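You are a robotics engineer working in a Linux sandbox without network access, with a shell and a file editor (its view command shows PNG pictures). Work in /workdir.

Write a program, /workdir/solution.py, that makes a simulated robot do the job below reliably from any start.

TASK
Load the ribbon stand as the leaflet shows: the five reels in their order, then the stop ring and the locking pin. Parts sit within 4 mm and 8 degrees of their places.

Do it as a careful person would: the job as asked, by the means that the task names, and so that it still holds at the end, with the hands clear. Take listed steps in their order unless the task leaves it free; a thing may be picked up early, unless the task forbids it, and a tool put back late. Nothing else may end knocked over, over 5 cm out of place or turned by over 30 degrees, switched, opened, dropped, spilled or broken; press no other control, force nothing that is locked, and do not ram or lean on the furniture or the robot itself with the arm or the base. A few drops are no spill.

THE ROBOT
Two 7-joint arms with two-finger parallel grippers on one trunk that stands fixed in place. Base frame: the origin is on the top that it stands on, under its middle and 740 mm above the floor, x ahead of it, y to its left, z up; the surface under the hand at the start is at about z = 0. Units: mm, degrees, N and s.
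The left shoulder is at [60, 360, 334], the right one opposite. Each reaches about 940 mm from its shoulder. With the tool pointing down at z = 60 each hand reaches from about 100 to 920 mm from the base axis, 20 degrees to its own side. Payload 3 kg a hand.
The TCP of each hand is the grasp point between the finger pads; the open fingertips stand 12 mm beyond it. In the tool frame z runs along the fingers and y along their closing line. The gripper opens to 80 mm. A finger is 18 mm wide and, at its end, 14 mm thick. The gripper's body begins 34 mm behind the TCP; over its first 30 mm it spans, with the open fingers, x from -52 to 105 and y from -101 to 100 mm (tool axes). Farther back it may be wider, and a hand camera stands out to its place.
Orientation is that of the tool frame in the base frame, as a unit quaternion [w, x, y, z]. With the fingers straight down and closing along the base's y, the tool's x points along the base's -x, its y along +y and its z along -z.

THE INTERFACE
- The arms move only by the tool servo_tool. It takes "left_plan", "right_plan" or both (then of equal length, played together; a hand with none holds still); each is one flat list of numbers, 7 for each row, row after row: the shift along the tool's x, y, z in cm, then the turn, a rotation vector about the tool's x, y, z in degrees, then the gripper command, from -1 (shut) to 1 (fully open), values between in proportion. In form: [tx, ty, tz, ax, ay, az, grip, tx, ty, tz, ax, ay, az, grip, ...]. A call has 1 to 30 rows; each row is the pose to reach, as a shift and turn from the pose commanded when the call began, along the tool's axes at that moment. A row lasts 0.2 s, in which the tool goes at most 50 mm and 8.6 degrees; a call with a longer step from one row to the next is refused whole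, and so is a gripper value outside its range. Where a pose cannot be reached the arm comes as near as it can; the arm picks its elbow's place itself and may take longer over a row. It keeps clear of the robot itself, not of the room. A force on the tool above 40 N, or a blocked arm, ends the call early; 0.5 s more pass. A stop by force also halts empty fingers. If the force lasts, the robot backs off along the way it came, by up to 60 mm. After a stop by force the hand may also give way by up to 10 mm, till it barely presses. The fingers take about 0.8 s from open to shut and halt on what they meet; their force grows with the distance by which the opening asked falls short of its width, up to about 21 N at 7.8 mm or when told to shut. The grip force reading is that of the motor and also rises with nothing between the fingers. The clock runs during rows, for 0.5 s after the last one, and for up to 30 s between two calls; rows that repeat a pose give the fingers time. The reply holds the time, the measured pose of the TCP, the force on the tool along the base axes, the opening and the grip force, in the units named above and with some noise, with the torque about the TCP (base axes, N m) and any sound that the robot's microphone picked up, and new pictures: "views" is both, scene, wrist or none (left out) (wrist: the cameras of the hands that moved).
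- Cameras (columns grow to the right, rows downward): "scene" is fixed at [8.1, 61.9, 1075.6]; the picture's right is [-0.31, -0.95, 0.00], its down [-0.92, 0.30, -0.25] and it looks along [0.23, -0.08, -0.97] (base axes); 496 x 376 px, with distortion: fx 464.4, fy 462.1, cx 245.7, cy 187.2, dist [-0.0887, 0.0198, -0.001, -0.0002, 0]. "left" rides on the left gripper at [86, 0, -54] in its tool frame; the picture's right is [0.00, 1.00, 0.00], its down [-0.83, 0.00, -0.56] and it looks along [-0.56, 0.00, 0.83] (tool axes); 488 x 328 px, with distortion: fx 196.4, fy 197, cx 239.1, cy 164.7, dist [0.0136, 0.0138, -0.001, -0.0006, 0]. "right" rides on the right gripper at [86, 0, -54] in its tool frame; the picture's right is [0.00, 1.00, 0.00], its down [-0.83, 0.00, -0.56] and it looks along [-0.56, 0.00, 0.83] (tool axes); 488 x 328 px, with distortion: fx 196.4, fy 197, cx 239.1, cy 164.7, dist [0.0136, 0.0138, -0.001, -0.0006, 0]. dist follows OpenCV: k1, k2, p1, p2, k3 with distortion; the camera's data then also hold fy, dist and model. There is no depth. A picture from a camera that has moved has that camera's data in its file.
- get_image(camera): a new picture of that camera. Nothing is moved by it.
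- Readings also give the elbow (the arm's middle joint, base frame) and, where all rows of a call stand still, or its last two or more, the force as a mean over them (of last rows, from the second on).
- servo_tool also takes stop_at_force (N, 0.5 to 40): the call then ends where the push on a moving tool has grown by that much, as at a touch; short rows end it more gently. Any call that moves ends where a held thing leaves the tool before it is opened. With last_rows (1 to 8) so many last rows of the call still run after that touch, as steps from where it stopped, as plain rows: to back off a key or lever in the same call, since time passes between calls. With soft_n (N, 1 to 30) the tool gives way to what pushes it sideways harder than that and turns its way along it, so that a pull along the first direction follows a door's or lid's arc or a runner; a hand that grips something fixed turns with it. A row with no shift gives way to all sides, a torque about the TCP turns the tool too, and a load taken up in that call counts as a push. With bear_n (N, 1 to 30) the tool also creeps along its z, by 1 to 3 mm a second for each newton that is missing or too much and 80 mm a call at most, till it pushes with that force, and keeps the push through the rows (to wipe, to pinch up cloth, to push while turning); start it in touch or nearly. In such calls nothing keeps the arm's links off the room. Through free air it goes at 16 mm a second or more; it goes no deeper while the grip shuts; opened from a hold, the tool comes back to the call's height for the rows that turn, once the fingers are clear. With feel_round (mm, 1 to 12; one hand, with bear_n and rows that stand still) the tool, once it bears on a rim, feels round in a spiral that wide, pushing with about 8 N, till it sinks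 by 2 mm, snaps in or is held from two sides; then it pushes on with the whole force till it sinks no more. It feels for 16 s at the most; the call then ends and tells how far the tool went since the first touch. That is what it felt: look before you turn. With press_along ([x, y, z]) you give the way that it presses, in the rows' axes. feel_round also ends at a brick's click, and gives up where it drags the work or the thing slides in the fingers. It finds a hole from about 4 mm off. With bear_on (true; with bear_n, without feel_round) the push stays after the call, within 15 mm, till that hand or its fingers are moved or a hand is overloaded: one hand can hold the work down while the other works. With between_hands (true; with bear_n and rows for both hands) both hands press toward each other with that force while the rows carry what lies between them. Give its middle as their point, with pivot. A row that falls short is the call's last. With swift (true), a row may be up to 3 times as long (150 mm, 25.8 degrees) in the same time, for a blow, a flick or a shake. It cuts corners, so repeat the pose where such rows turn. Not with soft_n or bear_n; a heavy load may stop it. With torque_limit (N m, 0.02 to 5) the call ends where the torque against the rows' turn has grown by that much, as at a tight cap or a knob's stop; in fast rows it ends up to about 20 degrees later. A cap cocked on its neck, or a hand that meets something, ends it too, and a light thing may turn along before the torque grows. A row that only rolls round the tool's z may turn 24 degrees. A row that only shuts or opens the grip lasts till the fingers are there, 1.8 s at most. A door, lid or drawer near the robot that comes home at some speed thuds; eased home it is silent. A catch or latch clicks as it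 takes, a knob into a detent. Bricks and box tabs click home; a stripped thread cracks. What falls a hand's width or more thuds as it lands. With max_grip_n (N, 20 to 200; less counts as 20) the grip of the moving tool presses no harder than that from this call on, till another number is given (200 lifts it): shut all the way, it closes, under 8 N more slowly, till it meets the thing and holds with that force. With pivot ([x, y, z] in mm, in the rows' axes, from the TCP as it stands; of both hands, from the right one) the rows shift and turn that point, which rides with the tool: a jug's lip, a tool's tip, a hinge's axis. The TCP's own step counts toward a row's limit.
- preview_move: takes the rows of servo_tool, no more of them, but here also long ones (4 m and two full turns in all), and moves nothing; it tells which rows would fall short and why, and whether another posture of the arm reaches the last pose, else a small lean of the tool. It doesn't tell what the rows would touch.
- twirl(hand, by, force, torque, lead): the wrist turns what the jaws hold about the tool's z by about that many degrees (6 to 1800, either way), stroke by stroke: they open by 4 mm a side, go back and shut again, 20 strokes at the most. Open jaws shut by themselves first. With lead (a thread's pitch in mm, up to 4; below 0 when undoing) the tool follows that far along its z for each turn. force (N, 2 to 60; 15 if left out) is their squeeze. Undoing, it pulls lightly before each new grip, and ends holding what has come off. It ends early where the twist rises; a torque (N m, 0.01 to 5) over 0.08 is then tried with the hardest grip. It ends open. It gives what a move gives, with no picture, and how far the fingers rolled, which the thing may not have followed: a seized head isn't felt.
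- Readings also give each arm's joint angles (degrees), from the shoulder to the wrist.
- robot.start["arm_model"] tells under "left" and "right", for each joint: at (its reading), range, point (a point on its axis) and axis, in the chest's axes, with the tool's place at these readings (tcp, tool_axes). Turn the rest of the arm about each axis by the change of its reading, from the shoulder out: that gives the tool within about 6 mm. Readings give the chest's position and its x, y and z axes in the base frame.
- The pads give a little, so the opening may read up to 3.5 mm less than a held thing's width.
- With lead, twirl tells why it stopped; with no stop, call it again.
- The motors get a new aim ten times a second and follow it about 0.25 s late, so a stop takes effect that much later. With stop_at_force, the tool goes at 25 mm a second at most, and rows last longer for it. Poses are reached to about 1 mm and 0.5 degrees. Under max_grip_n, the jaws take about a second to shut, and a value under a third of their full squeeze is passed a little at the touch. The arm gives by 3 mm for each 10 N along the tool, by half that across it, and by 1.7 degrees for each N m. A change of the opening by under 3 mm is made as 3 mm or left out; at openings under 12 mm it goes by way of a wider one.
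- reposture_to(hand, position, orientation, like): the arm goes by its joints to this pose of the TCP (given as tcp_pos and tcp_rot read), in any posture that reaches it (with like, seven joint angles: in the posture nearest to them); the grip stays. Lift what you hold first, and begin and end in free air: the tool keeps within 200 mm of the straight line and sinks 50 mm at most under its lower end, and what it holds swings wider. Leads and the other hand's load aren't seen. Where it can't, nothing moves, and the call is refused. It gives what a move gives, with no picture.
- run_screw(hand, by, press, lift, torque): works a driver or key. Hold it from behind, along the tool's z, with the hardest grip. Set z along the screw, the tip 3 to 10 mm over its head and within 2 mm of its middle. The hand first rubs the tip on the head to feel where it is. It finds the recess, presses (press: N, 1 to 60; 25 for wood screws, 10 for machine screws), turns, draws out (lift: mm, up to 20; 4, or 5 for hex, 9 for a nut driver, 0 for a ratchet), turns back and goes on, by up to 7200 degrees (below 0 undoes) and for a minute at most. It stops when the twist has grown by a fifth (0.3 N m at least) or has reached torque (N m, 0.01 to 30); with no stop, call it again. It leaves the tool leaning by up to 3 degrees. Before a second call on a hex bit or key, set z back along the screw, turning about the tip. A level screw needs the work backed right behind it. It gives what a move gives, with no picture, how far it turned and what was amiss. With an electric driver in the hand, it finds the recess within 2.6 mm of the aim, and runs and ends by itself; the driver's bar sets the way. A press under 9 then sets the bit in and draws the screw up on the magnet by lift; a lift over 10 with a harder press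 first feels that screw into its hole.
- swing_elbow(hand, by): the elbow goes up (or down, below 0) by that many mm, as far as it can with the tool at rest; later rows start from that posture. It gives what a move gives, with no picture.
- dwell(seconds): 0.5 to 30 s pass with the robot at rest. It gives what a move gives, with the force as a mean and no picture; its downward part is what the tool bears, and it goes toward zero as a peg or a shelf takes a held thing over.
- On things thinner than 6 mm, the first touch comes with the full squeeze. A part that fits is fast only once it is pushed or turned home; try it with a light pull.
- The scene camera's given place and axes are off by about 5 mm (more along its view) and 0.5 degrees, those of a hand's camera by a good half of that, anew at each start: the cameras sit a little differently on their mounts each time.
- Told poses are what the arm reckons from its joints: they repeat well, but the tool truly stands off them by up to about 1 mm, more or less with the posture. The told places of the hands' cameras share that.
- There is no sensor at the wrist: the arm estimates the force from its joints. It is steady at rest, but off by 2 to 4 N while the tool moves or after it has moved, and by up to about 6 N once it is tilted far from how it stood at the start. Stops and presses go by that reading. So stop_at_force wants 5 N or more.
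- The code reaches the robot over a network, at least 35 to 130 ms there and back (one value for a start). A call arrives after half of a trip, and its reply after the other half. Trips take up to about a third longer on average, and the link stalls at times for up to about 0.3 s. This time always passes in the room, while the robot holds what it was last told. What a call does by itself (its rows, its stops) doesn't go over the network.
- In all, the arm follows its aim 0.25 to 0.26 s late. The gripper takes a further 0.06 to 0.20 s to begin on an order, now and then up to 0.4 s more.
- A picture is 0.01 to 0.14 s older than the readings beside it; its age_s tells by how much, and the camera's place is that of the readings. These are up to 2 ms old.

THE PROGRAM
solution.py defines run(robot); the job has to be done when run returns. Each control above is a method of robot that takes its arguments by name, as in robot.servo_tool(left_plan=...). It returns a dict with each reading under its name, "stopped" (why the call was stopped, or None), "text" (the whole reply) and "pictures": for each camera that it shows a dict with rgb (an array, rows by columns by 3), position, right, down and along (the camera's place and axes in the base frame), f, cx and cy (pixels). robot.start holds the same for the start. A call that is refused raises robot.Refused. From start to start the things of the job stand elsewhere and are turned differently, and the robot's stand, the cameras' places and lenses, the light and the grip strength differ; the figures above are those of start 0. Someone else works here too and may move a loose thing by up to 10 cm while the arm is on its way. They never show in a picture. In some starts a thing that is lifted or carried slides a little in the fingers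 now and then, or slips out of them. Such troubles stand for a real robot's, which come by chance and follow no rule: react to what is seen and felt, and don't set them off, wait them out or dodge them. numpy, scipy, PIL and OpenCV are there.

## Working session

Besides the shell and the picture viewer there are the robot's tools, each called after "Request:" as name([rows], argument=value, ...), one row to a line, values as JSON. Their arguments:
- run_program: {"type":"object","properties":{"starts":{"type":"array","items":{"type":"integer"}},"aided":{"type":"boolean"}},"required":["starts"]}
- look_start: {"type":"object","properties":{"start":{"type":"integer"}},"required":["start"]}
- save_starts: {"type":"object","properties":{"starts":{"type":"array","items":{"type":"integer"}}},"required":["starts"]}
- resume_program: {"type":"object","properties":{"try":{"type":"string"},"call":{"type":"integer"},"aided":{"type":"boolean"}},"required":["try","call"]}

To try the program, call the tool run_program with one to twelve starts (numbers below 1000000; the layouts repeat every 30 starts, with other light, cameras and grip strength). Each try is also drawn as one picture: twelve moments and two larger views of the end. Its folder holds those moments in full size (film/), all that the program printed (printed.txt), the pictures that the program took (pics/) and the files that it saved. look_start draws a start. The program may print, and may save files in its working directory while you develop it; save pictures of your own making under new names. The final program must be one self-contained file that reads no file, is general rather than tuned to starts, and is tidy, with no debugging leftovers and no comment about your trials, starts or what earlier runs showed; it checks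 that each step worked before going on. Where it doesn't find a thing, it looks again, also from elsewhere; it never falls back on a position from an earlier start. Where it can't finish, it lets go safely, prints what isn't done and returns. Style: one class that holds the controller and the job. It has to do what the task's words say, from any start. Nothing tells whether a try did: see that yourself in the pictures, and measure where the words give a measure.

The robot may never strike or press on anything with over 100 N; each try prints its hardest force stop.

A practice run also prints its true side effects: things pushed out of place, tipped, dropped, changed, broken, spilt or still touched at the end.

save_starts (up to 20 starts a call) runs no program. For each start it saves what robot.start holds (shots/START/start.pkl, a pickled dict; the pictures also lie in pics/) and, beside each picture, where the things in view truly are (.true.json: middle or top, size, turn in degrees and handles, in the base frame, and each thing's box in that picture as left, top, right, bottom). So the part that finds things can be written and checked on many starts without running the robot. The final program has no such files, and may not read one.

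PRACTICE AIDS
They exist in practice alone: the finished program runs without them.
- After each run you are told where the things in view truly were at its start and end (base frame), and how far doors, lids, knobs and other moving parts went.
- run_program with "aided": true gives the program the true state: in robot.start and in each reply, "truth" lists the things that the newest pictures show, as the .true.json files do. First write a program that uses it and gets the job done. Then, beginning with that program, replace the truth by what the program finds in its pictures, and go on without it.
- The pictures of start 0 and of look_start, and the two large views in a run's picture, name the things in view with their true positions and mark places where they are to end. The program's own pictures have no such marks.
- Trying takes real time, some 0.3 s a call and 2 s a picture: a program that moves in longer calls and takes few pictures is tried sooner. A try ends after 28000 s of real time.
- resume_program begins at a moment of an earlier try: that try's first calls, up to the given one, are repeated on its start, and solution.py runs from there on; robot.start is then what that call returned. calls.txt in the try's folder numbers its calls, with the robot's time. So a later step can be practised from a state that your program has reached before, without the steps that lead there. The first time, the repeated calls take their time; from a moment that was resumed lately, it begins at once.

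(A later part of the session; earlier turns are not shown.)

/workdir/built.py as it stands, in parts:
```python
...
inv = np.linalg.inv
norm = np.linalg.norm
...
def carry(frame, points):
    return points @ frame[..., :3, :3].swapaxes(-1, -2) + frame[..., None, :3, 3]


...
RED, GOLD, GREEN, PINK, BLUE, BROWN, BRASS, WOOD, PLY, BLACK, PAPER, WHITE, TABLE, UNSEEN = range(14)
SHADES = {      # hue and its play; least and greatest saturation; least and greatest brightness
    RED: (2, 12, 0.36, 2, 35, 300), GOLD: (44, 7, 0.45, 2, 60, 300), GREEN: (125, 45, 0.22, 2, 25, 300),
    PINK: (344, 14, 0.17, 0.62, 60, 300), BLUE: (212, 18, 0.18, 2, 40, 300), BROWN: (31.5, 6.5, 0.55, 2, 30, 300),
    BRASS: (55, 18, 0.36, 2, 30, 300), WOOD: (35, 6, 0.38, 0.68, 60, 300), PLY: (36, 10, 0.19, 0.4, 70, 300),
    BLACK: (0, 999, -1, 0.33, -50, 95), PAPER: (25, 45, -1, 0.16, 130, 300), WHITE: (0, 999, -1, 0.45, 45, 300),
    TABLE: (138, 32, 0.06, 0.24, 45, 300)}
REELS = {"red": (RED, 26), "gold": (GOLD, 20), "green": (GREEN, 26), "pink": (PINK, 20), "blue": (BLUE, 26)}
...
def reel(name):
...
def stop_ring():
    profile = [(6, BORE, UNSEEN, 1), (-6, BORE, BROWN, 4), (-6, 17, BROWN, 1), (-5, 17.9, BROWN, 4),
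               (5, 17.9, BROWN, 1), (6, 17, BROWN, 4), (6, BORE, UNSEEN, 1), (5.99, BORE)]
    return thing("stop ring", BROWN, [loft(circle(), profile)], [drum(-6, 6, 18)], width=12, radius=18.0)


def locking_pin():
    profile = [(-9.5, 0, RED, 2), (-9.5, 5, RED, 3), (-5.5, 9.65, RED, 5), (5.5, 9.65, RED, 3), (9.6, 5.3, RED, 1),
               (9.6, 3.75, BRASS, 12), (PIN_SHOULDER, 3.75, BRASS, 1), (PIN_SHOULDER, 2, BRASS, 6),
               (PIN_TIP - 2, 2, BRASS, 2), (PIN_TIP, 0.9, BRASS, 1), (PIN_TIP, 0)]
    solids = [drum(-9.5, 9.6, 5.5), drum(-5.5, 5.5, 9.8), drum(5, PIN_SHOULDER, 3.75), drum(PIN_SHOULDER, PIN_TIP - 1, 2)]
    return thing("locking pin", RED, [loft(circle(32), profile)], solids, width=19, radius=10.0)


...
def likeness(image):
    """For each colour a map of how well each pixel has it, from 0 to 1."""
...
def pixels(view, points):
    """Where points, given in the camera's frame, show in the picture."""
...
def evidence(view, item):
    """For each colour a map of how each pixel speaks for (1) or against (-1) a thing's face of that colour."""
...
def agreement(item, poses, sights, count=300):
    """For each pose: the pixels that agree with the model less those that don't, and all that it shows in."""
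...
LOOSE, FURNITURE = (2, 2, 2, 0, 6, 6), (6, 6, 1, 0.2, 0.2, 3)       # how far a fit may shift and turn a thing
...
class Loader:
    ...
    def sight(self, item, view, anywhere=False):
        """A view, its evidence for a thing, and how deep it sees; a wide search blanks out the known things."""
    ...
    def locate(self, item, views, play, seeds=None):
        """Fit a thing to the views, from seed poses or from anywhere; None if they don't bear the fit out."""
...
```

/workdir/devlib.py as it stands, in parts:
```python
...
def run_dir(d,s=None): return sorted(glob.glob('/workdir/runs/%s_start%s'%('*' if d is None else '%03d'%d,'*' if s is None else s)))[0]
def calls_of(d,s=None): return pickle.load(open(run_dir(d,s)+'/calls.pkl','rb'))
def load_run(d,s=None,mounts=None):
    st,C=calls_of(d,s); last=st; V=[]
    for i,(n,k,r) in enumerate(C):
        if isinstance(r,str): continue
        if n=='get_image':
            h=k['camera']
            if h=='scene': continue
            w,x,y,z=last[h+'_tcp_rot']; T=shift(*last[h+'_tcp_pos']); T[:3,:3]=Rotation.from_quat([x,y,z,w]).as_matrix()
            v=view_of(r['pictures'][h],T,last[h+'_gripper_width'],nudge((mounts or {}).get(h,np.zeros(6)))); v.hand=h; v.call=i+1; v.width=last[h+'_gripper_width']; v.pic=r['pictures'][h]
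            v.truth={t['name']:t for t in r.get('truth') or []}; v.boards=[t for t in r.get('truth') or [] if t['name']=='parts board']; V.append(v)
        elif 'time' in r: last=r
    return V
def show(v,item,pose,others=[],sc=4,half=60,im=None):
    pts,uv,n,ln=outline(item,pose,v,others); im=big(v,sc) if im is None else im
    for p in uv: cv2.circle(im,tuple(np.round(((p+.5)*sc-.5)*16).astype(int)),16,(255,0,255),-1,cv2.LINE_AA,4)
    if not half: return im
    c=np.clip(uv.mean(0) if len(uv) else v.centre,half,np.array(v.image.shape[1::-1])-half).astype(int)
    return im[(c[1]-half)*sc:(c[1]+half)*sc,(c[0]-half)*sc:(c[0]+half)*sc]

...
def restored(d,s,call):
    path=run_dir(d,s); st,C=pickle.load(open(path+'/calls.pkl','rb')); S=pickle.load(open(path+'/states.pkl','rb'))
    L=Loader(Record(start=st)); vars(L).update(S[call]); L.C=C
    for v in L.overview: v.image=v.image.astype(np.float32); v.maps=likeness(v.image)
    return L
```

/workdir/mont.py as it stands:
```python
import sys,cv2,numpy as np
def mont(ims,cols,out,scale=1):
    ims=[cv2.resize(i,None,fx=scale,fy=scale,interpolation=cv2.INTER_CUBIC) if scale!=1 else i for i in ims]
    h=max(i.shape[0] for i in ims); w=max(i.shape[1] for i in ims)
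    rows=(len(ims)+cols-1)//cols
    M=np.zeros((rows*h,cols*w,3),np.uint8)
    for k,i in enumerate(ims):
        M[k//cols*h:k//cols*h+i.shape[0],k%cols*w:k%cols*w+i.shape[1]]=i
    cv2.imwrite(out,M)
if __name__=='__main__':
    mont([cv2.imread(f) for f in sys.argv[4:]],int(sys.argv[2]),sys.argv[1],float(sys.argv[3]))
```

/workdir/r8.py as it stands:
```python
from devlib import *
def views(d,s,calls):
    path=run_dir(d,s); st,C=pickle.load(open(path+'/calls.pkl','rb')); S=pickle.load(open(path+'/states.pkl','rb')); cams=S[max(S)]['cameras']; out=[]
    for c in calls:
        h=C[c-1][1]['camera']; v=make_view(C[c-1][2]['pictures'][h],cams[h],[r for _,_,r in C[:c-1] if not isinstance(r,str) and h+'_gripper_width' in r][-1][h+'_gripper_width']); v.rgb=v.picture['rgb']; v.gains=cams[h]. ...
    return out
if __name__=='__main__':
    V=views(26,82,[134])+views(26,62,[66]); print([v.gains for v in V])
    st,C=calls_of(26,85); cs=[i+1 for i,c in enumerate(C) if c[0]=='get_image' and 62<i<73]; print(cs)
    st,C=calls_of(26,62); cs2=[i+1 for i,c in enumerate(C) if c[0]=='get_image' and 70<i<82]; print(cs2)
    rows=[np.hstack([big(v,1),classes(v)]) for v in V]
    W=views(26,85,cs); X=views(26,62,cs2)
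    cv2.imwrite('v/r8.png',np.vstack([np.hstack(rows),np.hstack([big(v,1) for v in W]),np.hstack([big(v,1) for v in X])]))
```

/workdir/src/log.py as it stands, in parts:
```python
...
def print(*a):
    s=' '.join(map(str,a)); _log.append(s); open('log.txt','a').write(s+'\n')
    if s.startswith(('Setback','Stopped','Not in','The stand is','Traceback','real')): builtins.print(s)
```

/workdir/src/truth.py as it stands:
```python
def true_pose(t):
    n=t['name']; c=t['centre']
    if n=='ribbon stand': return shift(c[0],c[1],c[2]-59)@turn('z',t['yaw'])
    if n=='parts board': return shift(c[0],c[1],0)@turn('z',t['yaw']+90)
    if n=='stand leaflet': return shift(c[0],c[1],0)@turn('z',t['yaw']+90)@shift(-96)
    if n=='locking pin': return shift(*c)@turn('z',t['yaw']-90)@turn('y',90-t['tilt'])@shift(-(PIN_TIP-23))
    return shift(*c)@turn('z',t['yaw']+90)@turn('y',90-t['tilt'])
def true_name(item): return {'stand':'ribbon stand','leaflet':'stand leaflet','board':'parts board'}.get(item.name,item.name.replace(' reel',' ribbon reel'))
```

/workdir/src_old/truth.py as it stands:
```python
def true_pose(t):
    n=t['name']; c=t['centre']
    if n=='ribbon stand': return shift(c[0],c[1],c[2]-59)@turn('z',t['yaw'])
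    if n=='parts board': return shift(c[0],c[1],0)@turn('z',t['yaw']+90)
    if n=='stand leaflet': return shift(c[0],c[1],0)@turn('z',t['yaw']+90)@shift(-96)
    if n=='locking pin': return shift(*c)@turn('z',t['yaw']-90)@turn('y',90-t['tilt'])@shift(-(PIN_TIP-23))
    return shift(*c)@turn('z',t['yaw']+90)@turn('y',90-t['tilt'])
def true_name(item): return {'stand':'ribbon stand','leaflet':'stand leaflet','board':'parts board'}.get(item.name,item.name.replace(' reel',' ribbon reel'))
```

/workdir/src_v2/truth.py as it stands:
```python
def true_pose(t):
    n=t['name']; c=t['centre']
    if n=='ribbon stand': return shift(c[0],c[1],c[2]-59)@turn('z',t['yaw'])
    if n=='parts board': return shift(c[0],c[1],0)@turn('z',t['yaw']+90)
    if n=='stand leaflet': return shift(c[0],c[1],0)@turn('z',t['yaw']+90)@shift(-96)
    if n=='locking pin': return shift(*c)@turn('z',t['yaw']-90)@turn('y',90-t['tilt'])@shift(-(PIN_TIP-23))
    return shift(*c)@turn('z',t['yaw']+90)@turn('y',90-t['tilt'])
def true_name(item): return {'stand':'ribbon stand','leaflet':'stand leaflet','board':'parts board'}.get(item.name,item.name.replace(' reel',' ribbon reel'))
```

```bash
cd /workdir; export OMP_NUM_THREADS=1 OPENBLAS_NUM_THREADS=1; cat > s3.py <<'E'
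from devlib import *
np.set_printoptions(suppress=True,linewidth=190,precision=2)
D=pickle.load(open('v/s2_0.pkl','rb'))+pickle.load(open('v/s2_1.pkl','rb'))
parts={p.name:p for p in [reel(n) for n in REELS]+[stop_ring(),locking_pin()]}
def wmed(x,w): o=np.argsort(x); return x[o][np.searchsorted(np.cumsum(w[o]),w.sum()/2)]
im=[]
for n,p in parts.items():
    rows=[]
    for d in D:
        if d['name']!=n: continue
        m=d['colours']==p.colour
        if m.sum()<5: continue
        rgb=d['rgb'][None].astype(np.float32); h,s,b=cv2.cvtColor(rgb,cv2.COLOR_RGB2HSV)[0].T; s=s*b/(b+10)
        off=(h-SHADES[p.colour][0]+180)%360-180; w=d['cover']
        v=Record(maps=likeness(rgb)); ev=evidence(v,p)[d['colours'].clip(0,TABLE),0,np.arange(len(w))]
        rows.append((wmed(off[m],w[m]),wmed(s[m],w[m]),wmed(b[m],w[m]),(ev*w).sum()/w.sum(),w.sum(),d['tilt']))
    R=np.array(rows); print(n,len(R),SHADES[p.colour])
    for nm,sel in (('near',R[:,4]>2000),('far',R[:,4]<=2000)):
        for k,l in enumerate(('hue','sat','bri','ratio')): print('   ',nm,l,np.percentile(R[sel,k],[0,1,5,25,50,75,95,99,100]))
E
python3 s3.py
```

```text
red reel 789 (2, 12, 0.36, 2, 35, 300)
    near hue [-9.58 -8.91 -7.96 -6.47 -4.99 -3.3  -0.98  1.05  2.29]
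    near sat [0.63 0.67 0.74 0.8  0.83 0.87 0.88 0.89 0.9 ]
    near bri [ 52.96  70.85  83.02 107.91 126.04 143.19 161.05 177.28 191.23]
    near ratio [0.42 0.44 0.47 0.53 0.66 0.78 0.83 0.85 0.88]
    far hue [-8.24 -6.83 -6.08 -3.51 -0.64  2.63  8.3  22.54 77.39]
    far sat [0.07 0.21 0.28 0.43 0.65 0.74 0.83 0.85 0.88]
    far bri [ 51.89  82.66  94.19 119.41 132.53 148.31 181.11 194.54 200.13]
    far ratio [-0.45 -0.3  -0.2   0.24  0.51  0.61  0.76  0.83  0.87]
gold reel 952 (44, 7, 0.45, 2, 60, 300)
    near hue [-4.15 -3.58 -3.2  -2.52 -2.1  -1.52 -0.54  0.25  0.84]
    near sat [0.64 0.64 0.66 0.71 0.75 0.81 0.87 0.88 0.89]
    near bri [ 88.34  95.18 107.61 128.73 148.26 168.45 193.09 202.71 215.52]
    near ratio [0.27 0.38 0.41 0.47 0.54 0.64 0.71 0.76 0.86]
    far hue [-14.55  -8.58  -7.09  -4.82  -3.56  -2.37  -0.6    0.94   6.68]
    far sat [0.1  0.25 0.31 0.54 0.62 0.7  0.82 0.86 0.88]
    far bri [ 72.89  90.75 108.23 141.12 160.27 175.14 198.43 215.48 229.62]
    far ratio [-0.4  -0.36 -0.3   0.26  0.42  0.53  0.64  0.74  0.79]
green reel 1081 (125, 45, 0.22, 2, 25, 300)
    near hue [-33.18   1.68   8.21  15.69  19.9   22.93  25.97  28.25  28.87]
    near sat [0.37 0.46 0.51 0.6  0.68 0.74 0.79 0.81 0.82]
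    near bri [ 41.34  46.75  52.85  67.84  78.13  90.02 105.6  113.51 130.02]
    near ratio [0.28 0.38 0.42 0.52 0.66 0.77 0.88 0.92 0.96]
    far hue [-85.79 -60.52 -20.68  -2.25   7.51  14.75  21.43  24.65  26.5 ]
    far sat [0.08 0.11 0.15 0.32 0.41 0.5  0.7  0.77 0.8 ]
    far bri [ 40.25  49.46  60.54  77.83  89.49  99.5  132.9  158.28 181.39]
    far ratio [-0.31 -0.28 -0.2   0.29  0.43  0.51  0.7   0.82  0.91]
pink reel 1108 (344, 14, 0.17, 0.62, 60, 300)
    near hue [-8.42 -7.   -5.75 -3.65 -1.95  0.72  4.25  7.33  9.91]
    near sat [0.33 0.38 0.4  0.42 0.44 0.48 0.56 0.6  0.61]
    near bri [ 87.31  94.01 105.32 132.53 153.93 175.44 204.41 216.8  230.68]
    near ratio [0.07 0.08 0.33 0.51 0.68 0.8  0.86 0.9  0.93]
    far hue [-6.6  -5.56 -3.27  0.07  3.16  6.95 10.96 18.27 51.2 ]
    far sat [0.13 0.16 0.24 0.35 0.38 0.42 0.48 0.52 0.72]
    far bri [ 54.24  96.96 112.49 149.28 165.19 185.26 214.85 229.76 238.6 ]
    far ratio [-0.49 -0.14  0.12  0.32  0.46  0.55  0.71  0.78  0.85]
blue reel 1147 (212, 18, 0.18, 2, 40, 300)
    near hue [-6.7  -5.84 -4.83 -3.09 -1.01  0.39  4.37  7.2  10.3 ]
    near sat [0.3  0.35 0.42 0.6  0.67 0.73 0.79 0.82 0.83]
    near bri [ 33.05  46.    63.26  87.03 105.83 124.17 148.65 164.84 174.15]
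    near ratio [-0.11  0.01  0.2   0.46  0.59  0.75  0.84  0.88  0.92]
    far hue [-178.09 -174.29   -5.93   -3.29   -1.11    1.27    4.15   22.51  168.4 ]
    far sat [0.07 0.11 0.15 0.4  0.48 0.58 0.69 0.75 0.81]
    far bri [ 34.65  49.4   72.34  95.3  111.82 126.39 143.12 158.1  171.93]
    far ratio [-0.54 -0.27 -0.23  0.4   0.5   0.56  0.77  0.84  0.87]
stop ring 1278 (31.5, 6.5, 0.55, 2, 30, 300)
    near hue [-0.48 -0.31 -0.06  0.46  1.04  1.53  2.06  2.54  2.77]
    near sat [0.74 0.75 0.77 0.79 0.81 0.82 0.83 0.83 0.84]
    near bri [ 47.45  52.16  57.86  70.86  80.46  91.09 114.03 122.42 130.4 ]
    near ratio [0.8  0.8  0.83 0.89 0.93 0.96 0.99 0.99 1.  ]
    far hue [-4.42 -2.42 -1.05 -0.24  0.3   0.76  1.64  2.49  8.2 ]
    far sat [0.14 0.59 0.65 0.73 0.77 0.79 0.82 0.84 0.85]
    far bri [ 36.24  61.17  73.38  89.56 100.98 113.37 130.74 141.77 165.1 ]
    far ratio [-0.6   0.33  0.56  0.81  0.9   0.95  0.99  1.    1.  ]
locking pin 410 (2, 12, 0.36, 2, 35, 300)
    near hue [-5.34 -5.23 -4.35 -2.07 -1.24 -0.29  2.42  3.88  7.29]
    near sat [0.79 0.8  0.81 0.82 0.83 0.83 0.85 0.86 0.86]
    near bri [ 56.4   59.17  64.39  73.43  82.01  95.79 137.7  155.12 178.85]
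    near ratio [0.67 0.7  0.75 0.79 0.84 0.93 0.98 0.99 1.  ]
    far hue [ -6.21  -5.05  -4.39  -2.75  -1.62   1.7    5.8   36.97 110.34]
    far sat [0.11 0.25 0.72 0.77 0.8  0.82 0.85 0.87 0.88]
    far bri [ 49.58  59.35  69.69  96.52 120.82 137.98 161.71 172.98 184.47]
    far ratio [-0.39  0.09  0.66  0.77  0.86  0.93  0.97  1.    1.  ]
```

```bash
cd /workdir; export OMP_NUM_THREADS=1 OPENBLAS_NUM_THREADS=1; cat > s4.py <<'E'
from r8 import *
np.set_printoptions(suppress=True,linewidth=190,precision=2)
D=pickle.load(open('v/s2_0.pkl','rb'))+pickle.load(open('v/s2_1.pkl','rb'))
parts={p.name:p for p in [reel(n) for n in REELS]+[stop_ring(),locking_pin()]}
def wmed(x,w): o=np.argsort(x); return x[o][np.searchsorted(np.cumsum(w[o]),w.sum()/2)]
def rows(n):
    p=parts[n]; R=[]
    for d in D:
        if d['name']!=n: continue
        m=d['colours']==p.colour
        if m.sum()<5: continue
        rgb=d['rgb'][None].astype(np.float32); h,s,b=cv2.cvtColor(rgb,cv2.COLOR_RGB2HSV)[0].T; s=s*b/(b+10)
        off=(h-SHADES[p.colour][0]+180)%360-180; w=d['cover']
        v=Record(maps=likeness(rgb)); ev=evidence(v,p)[d['colours'].clip(0,TABLE),0,np.arange(len(w))]
        R.append(((ev*w).sum()/w.sum(),wmed(off[m],w[m]),wmed(s[m],w[m]),wmed(b[m],w[m]),w.sum(),d))
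    return sorted(R,key=lambda r:r[0])
if __name__=='__main__':
  ims=[]
  for n,near in (('blue reel',1),('pink reel',1),('gold reel',0),('red reel',0)):
    seen=set(); k=0
    for r in rows(n):
        d=r[5]
        if (r[4]>2000)!=near or d['path'] in seen or (not near and d['pose'][2,3]>70): continue
        seen.add(d['path']); print(n,np.array(r[:5]),d['path'],d['call'],d['tilt'],round(d['share'],2)); k+=1
        run,s=d['path'].split('/')[1].split('_start'); v=views(int(run),int(s),[d['call']])[0]
        hh=100 if near else 25; c=np.clip(pixels(v,carry(inv(v.eye),d['pose'][None,:3,3]))[0],hh,np.array([488,328])-hh).astype(int)
        ims.append(cv2.resize(v.rgb[c[1]-hh:c[1]+hh,c[0]-hh:c[0]+hh,::-1],(250,250),interpolation=cv2.INTER_CUBIC))
        if k==7: break
  cv2.imwrite('v/s4.png',np.vstack([np.hstack(ims[i:i+7]) for i in range(0,28,7)]))
E
python3 s4.py
```

```text
blue reel [  -0.11   -0.63    0.71   33.05 3264.61] runs/021_start30 248 90 1.0
blue reel [  -0.03   -3.08    0.65   42.99 3759.2 ] runs/026_start82 519 90 0.96
blue reel [  -0.01   -2.69    0.72   44.67 3059.98] runs/023_start47 292 90 0.97
blue reel [  -0.      0.27    0.67   39.39 3451.88] runs/025_start69 253 90 0.95
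blue reel [   0.01   -2.17    0.44   48.36 3357.53] runs/026_start85 306 90 0.89
blue reel [   0.03   -2.97    0.75   51.1  3873.11] runs/023_start43 336 90 0.98
blue reel [   0.07    4.72    0.44   64.61 2726.5 ] runs/021_start51 256 90 0.92
pink reel [    0.07     0.76     0.61    91.6  14150.07] runs/026_start82 328 90 0.9
pink reel [    0.15     1.49     0.6    108.25 13515.7 ] runs/023_start43 131 90 0.93
pink reel [    0.25     7.83     0.57   108.71 15796.24] runs/023_start47 131 90 0.93
pink reel [    0.26    -0.85     0.56    87.31 11796.85] runs/026_start85 193 90 0.88
pink reel [    0.33     2.21     0.57   114.2  14000.63] runs/026_start72 134 90 0.92
pink reel [   0.35   -0.95    0.51  125.41 2249.67] runs/025_start64 58 90 0.78
pink reel [    0.36     0.76     0.49   129.23 11566.93] runs/023_start44 340 90 0.61
gold reel [  0.17  -6.16   0.54 173.74 474.98] runs/021_start51 12 90 0.71
gold reel [  0.2   -4.8    0.51 172.16 539.45] runs/025_start62 120 161 0.74
gold reel [  0.2   -6.09   0.52 165.21 422.21] runs/025_start69 8 90 0.73
gold reel [  0.22  -6.15   0.56 172.88 581.43] runs/026_start84 11 90 0.8
gold reel [  0.22  -3.86   0.51 169.01 491.66] runs/026_start62 92 0 0.84
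gold reel [  0.23  -5.98   0.55 179.64 453.15] runs/025_start61 43 90 0.67
gold reel [  0.25  -5.75   0.52 177.64 532.43] runs/026_start74 8 90 0.8
red reel [  0.27   7.14   0.56 143.39 578.43] runs/023_start58 8 90 0.61
red reel [  0.3    4.03   0.58 141.03 423.81] runs/025_start61 9 90 0.68
red reel [  0.32  -0.11   0.49 146.13 546.18] runs/023_start44 86 0 0.69
red reel [  0.33   2.47   0.54 126.3  294.94] runs/025_start62 8 90 0.7
red reel [  0.34   3.91   0.6  135.46 538.05] runs/023_start38 8 90 0.7
red reel [  0.36   7.45   0.58 141.66 597.19] runs/026_start78 9 90 0.73
red reel [  0.36   5.37   0.56 147.31 483.41] runs/021_start51 9 90 0.7
```

View /workdir/v/s4.png

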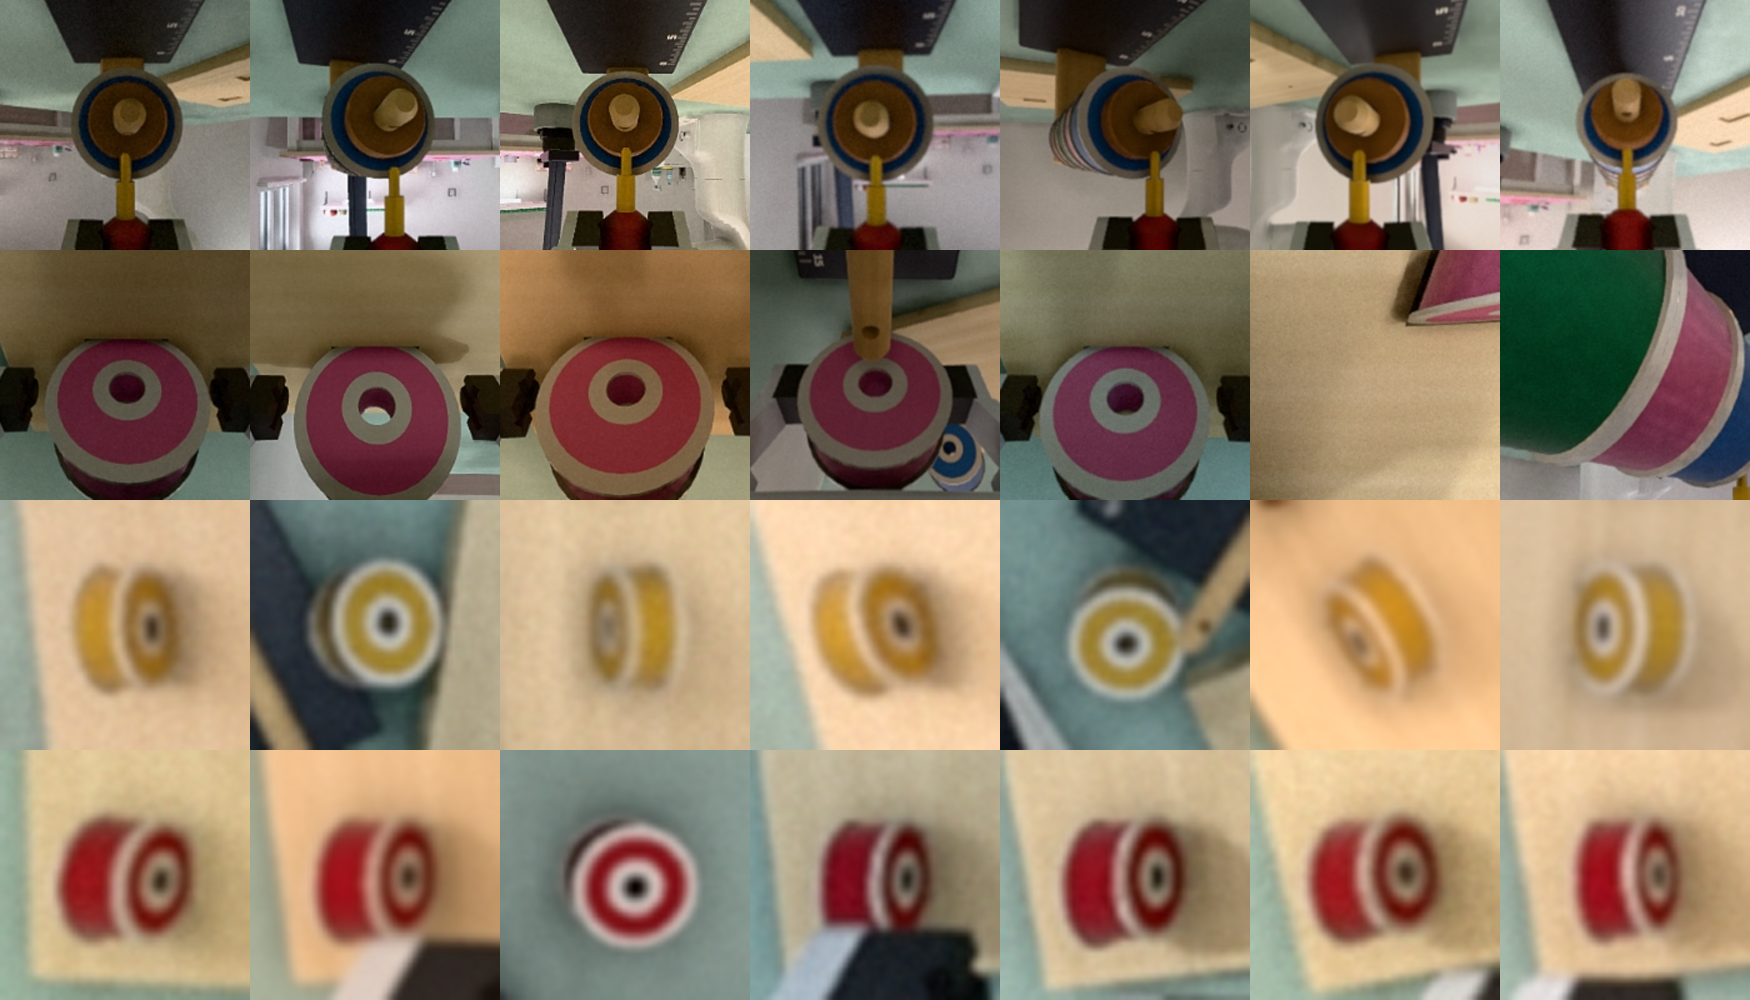

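```bash
cd /workdir; grep REJECTED runs/02[1-6]_*/log.txt | awk '{for(i=1;i<=NF;i++) if($i=="share") s=$(i+1); if (s>0.38) print}' | grep -v "start82.*pink" | cut -c6-170; echo; grep -h "ratio" runs/02[3-6]_*/log.txt | grep -v REJ | awk '{for(i=1;i<=NF;i++) if($i=="ratio") s=$(i+1); if (s<0.22) print}' | cut -c1-200 | grep -v "loose pink reel n3" | head -60
```

```text
021_start49/log.txt:   [296] loose locking pin n2 share 0.46 ratio -0.33 area 1185 [0.46, 0.46, 0.47, 0.48] REJECTED
023_start43/log.txt:   [261] loose locking pin n2 share 0.42 ratio -0.35 area 1316 [0.42, 0.42, 0.43, 0.43] REJECTED
025_start66/log.txt:   [169] furn stand n1 share 0.39 ratio 0.64 area 18260 [0.94, 0.39, 8697.0, 11689.0] REJECTED
025_start70/log.txt:   [252] furn stand n1 share 0.40 ratio 0.61 area 56371 [0.74, 0.4, 25662.0, 34546.0] REJECTED
026_start62/log.txt:   [82] loose* gold reel n4 share 0.53 ratio 0.10 area 987 [0.45, 0.51, 0.53, 0.52, 27.0, 10.0, 95.0, 124.0] REJECTED
026_start62/log.txt:   [82] rod gold reel n4 share 0.41 ratio -0.44 area 1956 [0.41, 0.13, -861.0, -328.0] REJECTED
026_start85/log.txt:   [73] loose* gold reel n4 share 0.47 ratio 0.13 area 1398 [0.4, 0.46, 0.47, 0.49, 62.0, 33.0, 183.0, 238.0] REJECTED
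026_start85/log.txt:   [73] rod gold reel n4 share 0.43 ratio -0.41 area 1903 [0.43, 0.51, -773.0, -674.0] REJECTED

   [253] rod stop ring n1 share 0.55 ratio 0.17 area 587 [0.55, 0.55] seat[-2.1 -0.   0.   0.  -0.   0. ] ERR[ 0.5 -1.3  1.2] tilt 90.4/90
   [92] loose* gold reel n4 share 0.68 ratio 0.20 area 1638 [0.68, 0.69, 0.7, 0.7, 323.0, 341.0, 344.0, 334.0] ERR[-0.3 -1.5  0.1] tilt 0.1/0
```

```bash
cd /workdir; export OMP_NUM_THREADS=1 OPENBLAS_NUM_THREADS=1; cat > s5.py <<'E'
# replay the search for loose parts in every recorded survey, with other shades
from devlib import *
np.set_printoptions(suppress=True,linewidth=190,precision=1)
exec(sys.argv[2]); names=sys.argv[3].split(',')
res=[]
for path in sorted(glob.glob('runs/02[1-6]_*'))[int(sys.argv[1])::2]:
    if not os.path.exists(path+'/states.pkl'): continue
    st,C=pickle.load(open(path+'/calls.pkl','rb')); S=pickle.load(open(path+'/states.pkl','rb')); seen=set()
    for call,d in S.items():
        if not d['overview'] or id(d['overview']) in seen or d['load']: continue
        seen.add(id(d['overview']))
        if '026_start82' in path and 140<call<330: continue
        L=Loader(Record(start=st)); vars(L).update(d)
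        for v in L.overview: v.image=v.image.astype(np.float32); v.maps=likeness(v.image)
        T={}
        for n,k,r in C[max(0,call-14):call]:
            if n=='get_image': T.update({t['name']:t for t in r.get('truth') or []})
        first=len(seen)==1
        for p in L.parts:
            if p.home or p.on_rod or p.name.split()[0] not in names or true_name(p) not in T: continue
            if first:
                for q in L.parts[[id(x) for x in L.parts].index(id(p)):]: q.keep,q.pose=q.pose,None
            P=L.locate(p,L.overview,LOOSE); t=T[true_name(p)]
            if first:
                for q in L.parts: q.pose=getattr(q,'keep',q.pose); vars(q).pop('keep',None)
            err=np.inf if P is None else norm(P[:3,3]-true_pose(t)[:3,3]); res.append((p.name,L.last[0],L.last[1],err))
            if err>8 or L.last[1]<0.22: print(path,call,p.name,'err %.0f share %.2f ratio %.2f area %d'%(err,*L.last[:3]),t['centre'],t['tilt'])
for n in sorted({r[0] for r in res}):
    R=np.array([r[1:] for r in res if r[0]==n]); print(n,len(R),'share',np.percentile(R[:,0],[0,10,50]).round(2).tolist(),'ratio',np.percentile(R[:,1],[0,10,50]).round(2).tolist(),'err',np.percentile(R[:,2],[50,90]))
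E
time (for k in 0 1; do python3 s5.py $k "pass" gold,pink > v/a$k.txt & done; wait); cat v/a0.txt v/a1.txt
time (for k in 0 1; do python3 s5.py $k "SHADES.update({GOLD:(43,8,.42,2,60,300),PINK:(344,14,.17,.7,45,300)})" gold,pink > v/a$k.txt & done; wait); cat v/a0.txt v/a1.txt
```

```text
runs/025_start62 111 gold reel err inf share 0.50 ratio 0.11 area 1432 [342.0, 17.0, 19.0] 161
runs/025_start62 111 pink reel err 11 share 0.57 ratio 0.29 area 716 [402.0, 191.0, 39.0] 90
runs/026_start62 82 gold reel err 16 share 0.54 ratio 0.17 area 927 [451.0, 2.0, 10.0] 0
runs/026_start62 92 gold reel err inf share 0.53 ratio 0.09 area 1523 [451.0, 2.0, 10.0] 0
runs/026_start85 73 gold reel err 9 share 0.72 ratio 0.35 area 1412 [327.0, 52.0, 19.0] 21
gold reel 37 share [0.5, 0.65, 0.75] ratio [0.09, 0.26, 0.38] err [2.4 7.2]
pink reel 38 share [0.57, 0.67, 0.77] ratio [0.27, 0.31, 0.42] err [2.4 6.5]
runs/021_start33 151 pink reel err 21 share 0.52 ratio 0.26 area 569 [179.0, -185.0, 10.0] 180
runs/021_start33 240 pink reel err 21 share 0.53 ratio 0.26 area 574 [179.0, -185.0, 10.0] 180
gold reel 24 share [0.52, 0.63, 0.75] ratio [0.23, 0.33, 0.4] err [1.8 3. ]
pink reel 35 share [0.52, 0.63, 0.77] ratio [0.26, 0.35, 0.39] err [1.7 4.4]
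runs/025_start62 111 gold reel err 6 share 0.52 ratio 0.16 area 1634 [342.0, 17.0, 19.0] 161
runs/025_start62 111 pink reel err 11 share 0.57 ratio 0.29 area 716 [402.0, 191.0, 39.0] 90
runs/026_start62 82 gold reel err inf share 0.51 ratio 0.14 area 975 [451.0, 2.0, 10.0] 0
runs/026_start62 92 gold reel err 2 share 0.63 ratio 0.21 area 1615 [451.0, 2.0, 10.0] 0
runs/026_start85 73 gold reel err 9 share 0.71 ratio 0.39 area 1406 [327.0, 52.0, 19.0] 21
gold reel 37 share [0.51, 0.65, 0.75] ratio [0.14, 0.32, 0.47] err [2.4 5.2]
pink reel 38 share [0.57, 0.67, 0.77] ratio [0.26, 0.31, 0.42] err [2.4 6. ]
runs/021_start33 183 pink reel err 20 share 0.55 ratio 0.28 area 562 [179.0, -185.0, 10.0] 180
runs/021_start33 230 pink reel err 19 share 0.44 ratio 0.22 area 1633 [179.0, -185.0, 10.0] 180
gold reel 24 share [0.52, 0.63, 0.75] ratio [0.39, 0.44, 0.49] err [1.8 3. ]
pink reel 35 share [0.44, 0.63, 0.77] ratio [0.22, 0.34, 0.39] err [1.9 4.3]
real	1m26.290s
user	2m24.858s
sys	0m3.398s

real	1m46.686s
user	3m4.103s
sys	0m3.936s
```

```bash
cd /workdir; export OMP_NUM_THREADS=1 OPENBLAS_NUM_THREADS=1; cat > s6.py <<'E'
from devlib import *
np.set_printoptions(suppress=True,linewidth=190,precision=1)
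SHADES.update({GOLD:(43,8,.42,2,60,300),PINK:(344,14,.17,.7,45,300)})
rows=[]
for d,s,call,name in ((26,62,82,'gold reel'),(21,33,183,'pink reel'),(25,62,111,'gold reel')):
    L=restored(d,s,call); p=[q for q in L.parts if q.name==name][0]; T={}
    for n,k,r in L.C[call-14:call]:
        if n=='get_image': T.update({t['name']:t for t in r.get('truth') or []})
    TP=true_pose(T[true_name(p)]); sights=[L.sight(p,v,True) for v in L.overview]
    print('truth',agreement(p,TP[None],sights),[agreement(p,TP[None],[x]) for x in sights]); L.locate(p,L.overview,LOOSE,[TP]); print(L.last)
    for k in range(6):
        P=L.locate(p,L.overview,LOOSE); print(L.last,None if P is None else ((P-TP)[:3,3],P[2,0]))
    row=[]
    for v,sg in zip(L.overview,sights):
        v.rgb=v.picture['rgb']; c=np.clip(pixels(v,carry(inv(v.eye),TP[None,:3,3]))[0],30,np.array([458,298])).astype(int)
        a=show(v,p,TP,sc=4,half=0)[(c[1]-30)*4:(c[1]+30)*4,(c[0]-30)*4:(c[0]+30)*4]
        e=((sg[1][p.colour]+.6)/1.6*255*(sg[2]>0)).clip(0,255).astype(np.uint8)[c[1]-30:c[1]+30,c[0]-30:c[0]+30]
        row+=[a,cv2.cvtColor(cv2.resize(e,(240,240),interpolation=0),cv2.COLOR_GRAY2BGR)]
    rows.append(np.hstack(row+[0*row[0]]*(8-len(row))))
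cv2.imwrite('v/s6.png',np.vstack(rows))
E
python3 s6.py
```

```text
truth (array([329.2]), array([980.1])) [(array([0.]), array([0.])), (array([161.3]), array([490.4])), (array([0.]), array([0.])), (array([167.8]), array([489.7]))]
(np.float64(0.8700440528634361), np.float64(0.3838784721217364), np.float64(985.4968487003221), [0.87, 0.86, 0.87, 0.87, 378.0, 397.0, 406.0, 394.0])
(np.float64(0.8574561403508771), np.float64(0.38206304777105304), np.float64(985.4130707435327), [0.5, 0.86, 0.53, 0.84, 61.0, 376.0, 156.0, 376.0]) (array([-1.3, -1.3,  1.1]), np.float64(0.999999852360051))
(np.float64(0.5399610136452242), np.float64(0.2026098606964615), np.float64(931.5385463815339), [0.43, 0.45, 0.54, 0.53, 66.0, 58.0, 189.0, 164.0]) (array([-3.6, -0.5, 15.9]), np.float64(0.7314967647424051))
(np.float64(0.5369649805447471), np.float64(0.17090248618216788), np.float64(938.2039319983562), [0.47, 0.49, 0.54, 0.56, 28.0, 37.0, 160.0, 157.0]) (array([-3.9, -0.3, 15.8]), np.float64(-0.7274089497016951))
(np.float64(0.548828125), np.float64(0.14742262465202496), np.float64(995.9159019583251), [0.43, 0.49, 0.55, 0.54, 78.0, 53.0, 147.0, 178.0]) None
(np.float64(0.5465116279069767), np.float64(0.1799741605271552), np.float64(940.6649728618208), [0.54, 0.51, 0.52, 0.55, 38.0, 56.0, 126.0, 169.0]) (array([-4.3, -0.7, 18.2]), np.float64(0.7146636625616405))
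(np.float64(0.54296875), np.float64(0.15647017613748734), np.float64(974.7853378518996), [0.57, 0.5, 0.54, 0.51, 30.0, 79.0, 153.0, 145.0]) (array([-4.2, -0.2, 18. ]), np.float64(-0.6736574004288888))
truth (array([255.8]), array([712.4])) [(array([0.]), array([0.])), (array([0.]), array([0.])), (array([51.7]), array([203.7])), (array([204.1]), array([508.7]))]
(np.float64(0.8615384615384616), np.float64(0.3742919319202152), np.float64(713.1432166746383), [0.86, 0.86, 0.87, 0.94, 267.0, 240.0, 281.0, 279.0])
(np.float64(0.8671875), np.float64(0.3704176665612726), np.float64(691.6694458317884), [0.87, 0.52, 0.87, 0.52, 256.0, 113.0, 266.0, 153.0]) (array([1.4, 0. , 1.5]), np.float64(-0.9999999573390796))
(np.float64(0.8687258687258688), np.float64(0.33607293167426344), np.float64(719.1939013933511), [0.87, 0.48, 0.91, 0.52, 242.0, 108.0, 289.0, 136.0]) (array([1.3, 0.2, 1.1]), np.float64(-0.9999999409780277))
(np.float64(0.5223880597014925), np.float64(0.24387168559540104), np.float64(567.8318060697343), [0.4, 0.39, 0.52, 0.52, 77.0, 88.0, 138.0, 148.0]) (array([ 3.7, -2.4, 20. ]), np.float64(0.5312050217604058))
(np.float64(0.8671875), np.float64(0.36135380634766395), np.float64(709.6095017915833), [0.42, 0.87, 0.51, 0.93, 72.0, 256.0, 133.0, 270.0]) (array([1.3, 0.2, 1.2]), np.float64(-0.9999999317316075))
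(np.float64(0.8725868725868726), np.float64(0.3217466673901039), np.float64(718.8942084119619), [0.49, 0.87, 0.53, 0.75, 143.0, 231.0, 148.0, 240.0]) (array([1.5, 0.1, 1.5]), np.float64(-0.9999999630658725))
(np.float64(0.5134099616858238), np.float64(0.1867543272839039), np.float64(646.5230815127345), [0.4, 0.42, 0.51, 0.52, 92.0, 65.0, 121.0, 135.0]) (array([ 3. , -2.2, 17.9]), np.float64(0.6632349769901615))
truth (array([321.8]), array([1729.7])) [(array([0.]), array([0.])), (array([80.5]), array([499.2])), (array([165.8]), array([713.6])), (array([75.5]), array([516.9]))]
(np.float64(0.6721763085399449), np.float64(0.30056539326078113), np.float64(1717.419786293853), [0.51, 0.52, 0.67, 0.69, 314.0, 316.0, 516.0, 547.0])
(np.float64(0.5239477503628447), np.float64(0.18842371075792283), np.float64(1611.8797964537978), [0.52, 0.52, 0.55, 0.57, 304.0, 276.0, 369.0, 390.0]) (array([ 0.5,  1.2, -6. ]), np.float64(-0.9999997584405335))
(np.float64(0.6864406779661016), np.float64(0.32266589819266084), np.float64(1680.2324993049456), [0.52, 0.51, 0.69, 0.69, 320.0, 296.0, 542.0, 539.0]) (array([ 0.4, -3.2, -0.4]), np.float64(-0.9410588799864721))
(np.float64(0.6901408450704225), np.float64(0.3283684450837123), np.float64(1685.1216888274453), [0.52, 0.52, 0.69, 0.69, 288.0, 343.0, 553.0, 537.0]) (array([ 0.7, -3.1, -0.3]), np.float64(-0.939551108770328))
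(np.float64(0.4395750332005312), np.float64(0.1566264436445242), np.float64(1610.9038172599835), [0.42, 0.4, 0.44, 0.42, 5.0, 13.0, 252.0, 155.0]) (array([1. , 0.2, 6.4]), np.float64(-0.7499257868209174))
(np.float64(0.7001434720229556), np.float64(0.31455197839018806), np.float64(1666.6578621695712), [0.53, 0.52, 0.7, 0.69, 323.0, 286.0, 524.0, 505.0]) (array([ 0.2, -3.4, -0.6]), np.float64(-0.9381440407056664))
(np.float64(0.7017291066282421), np.float64(0.32388837689261907), np.float64(1669.1375965554728), [0.52, 0.51, 0.7, 0.53, 305.0, 300.0, 541.0, 277.0]) (array([ 0.1, -3.6, -0.4]), np.float64(-0.9351630764431574))
```

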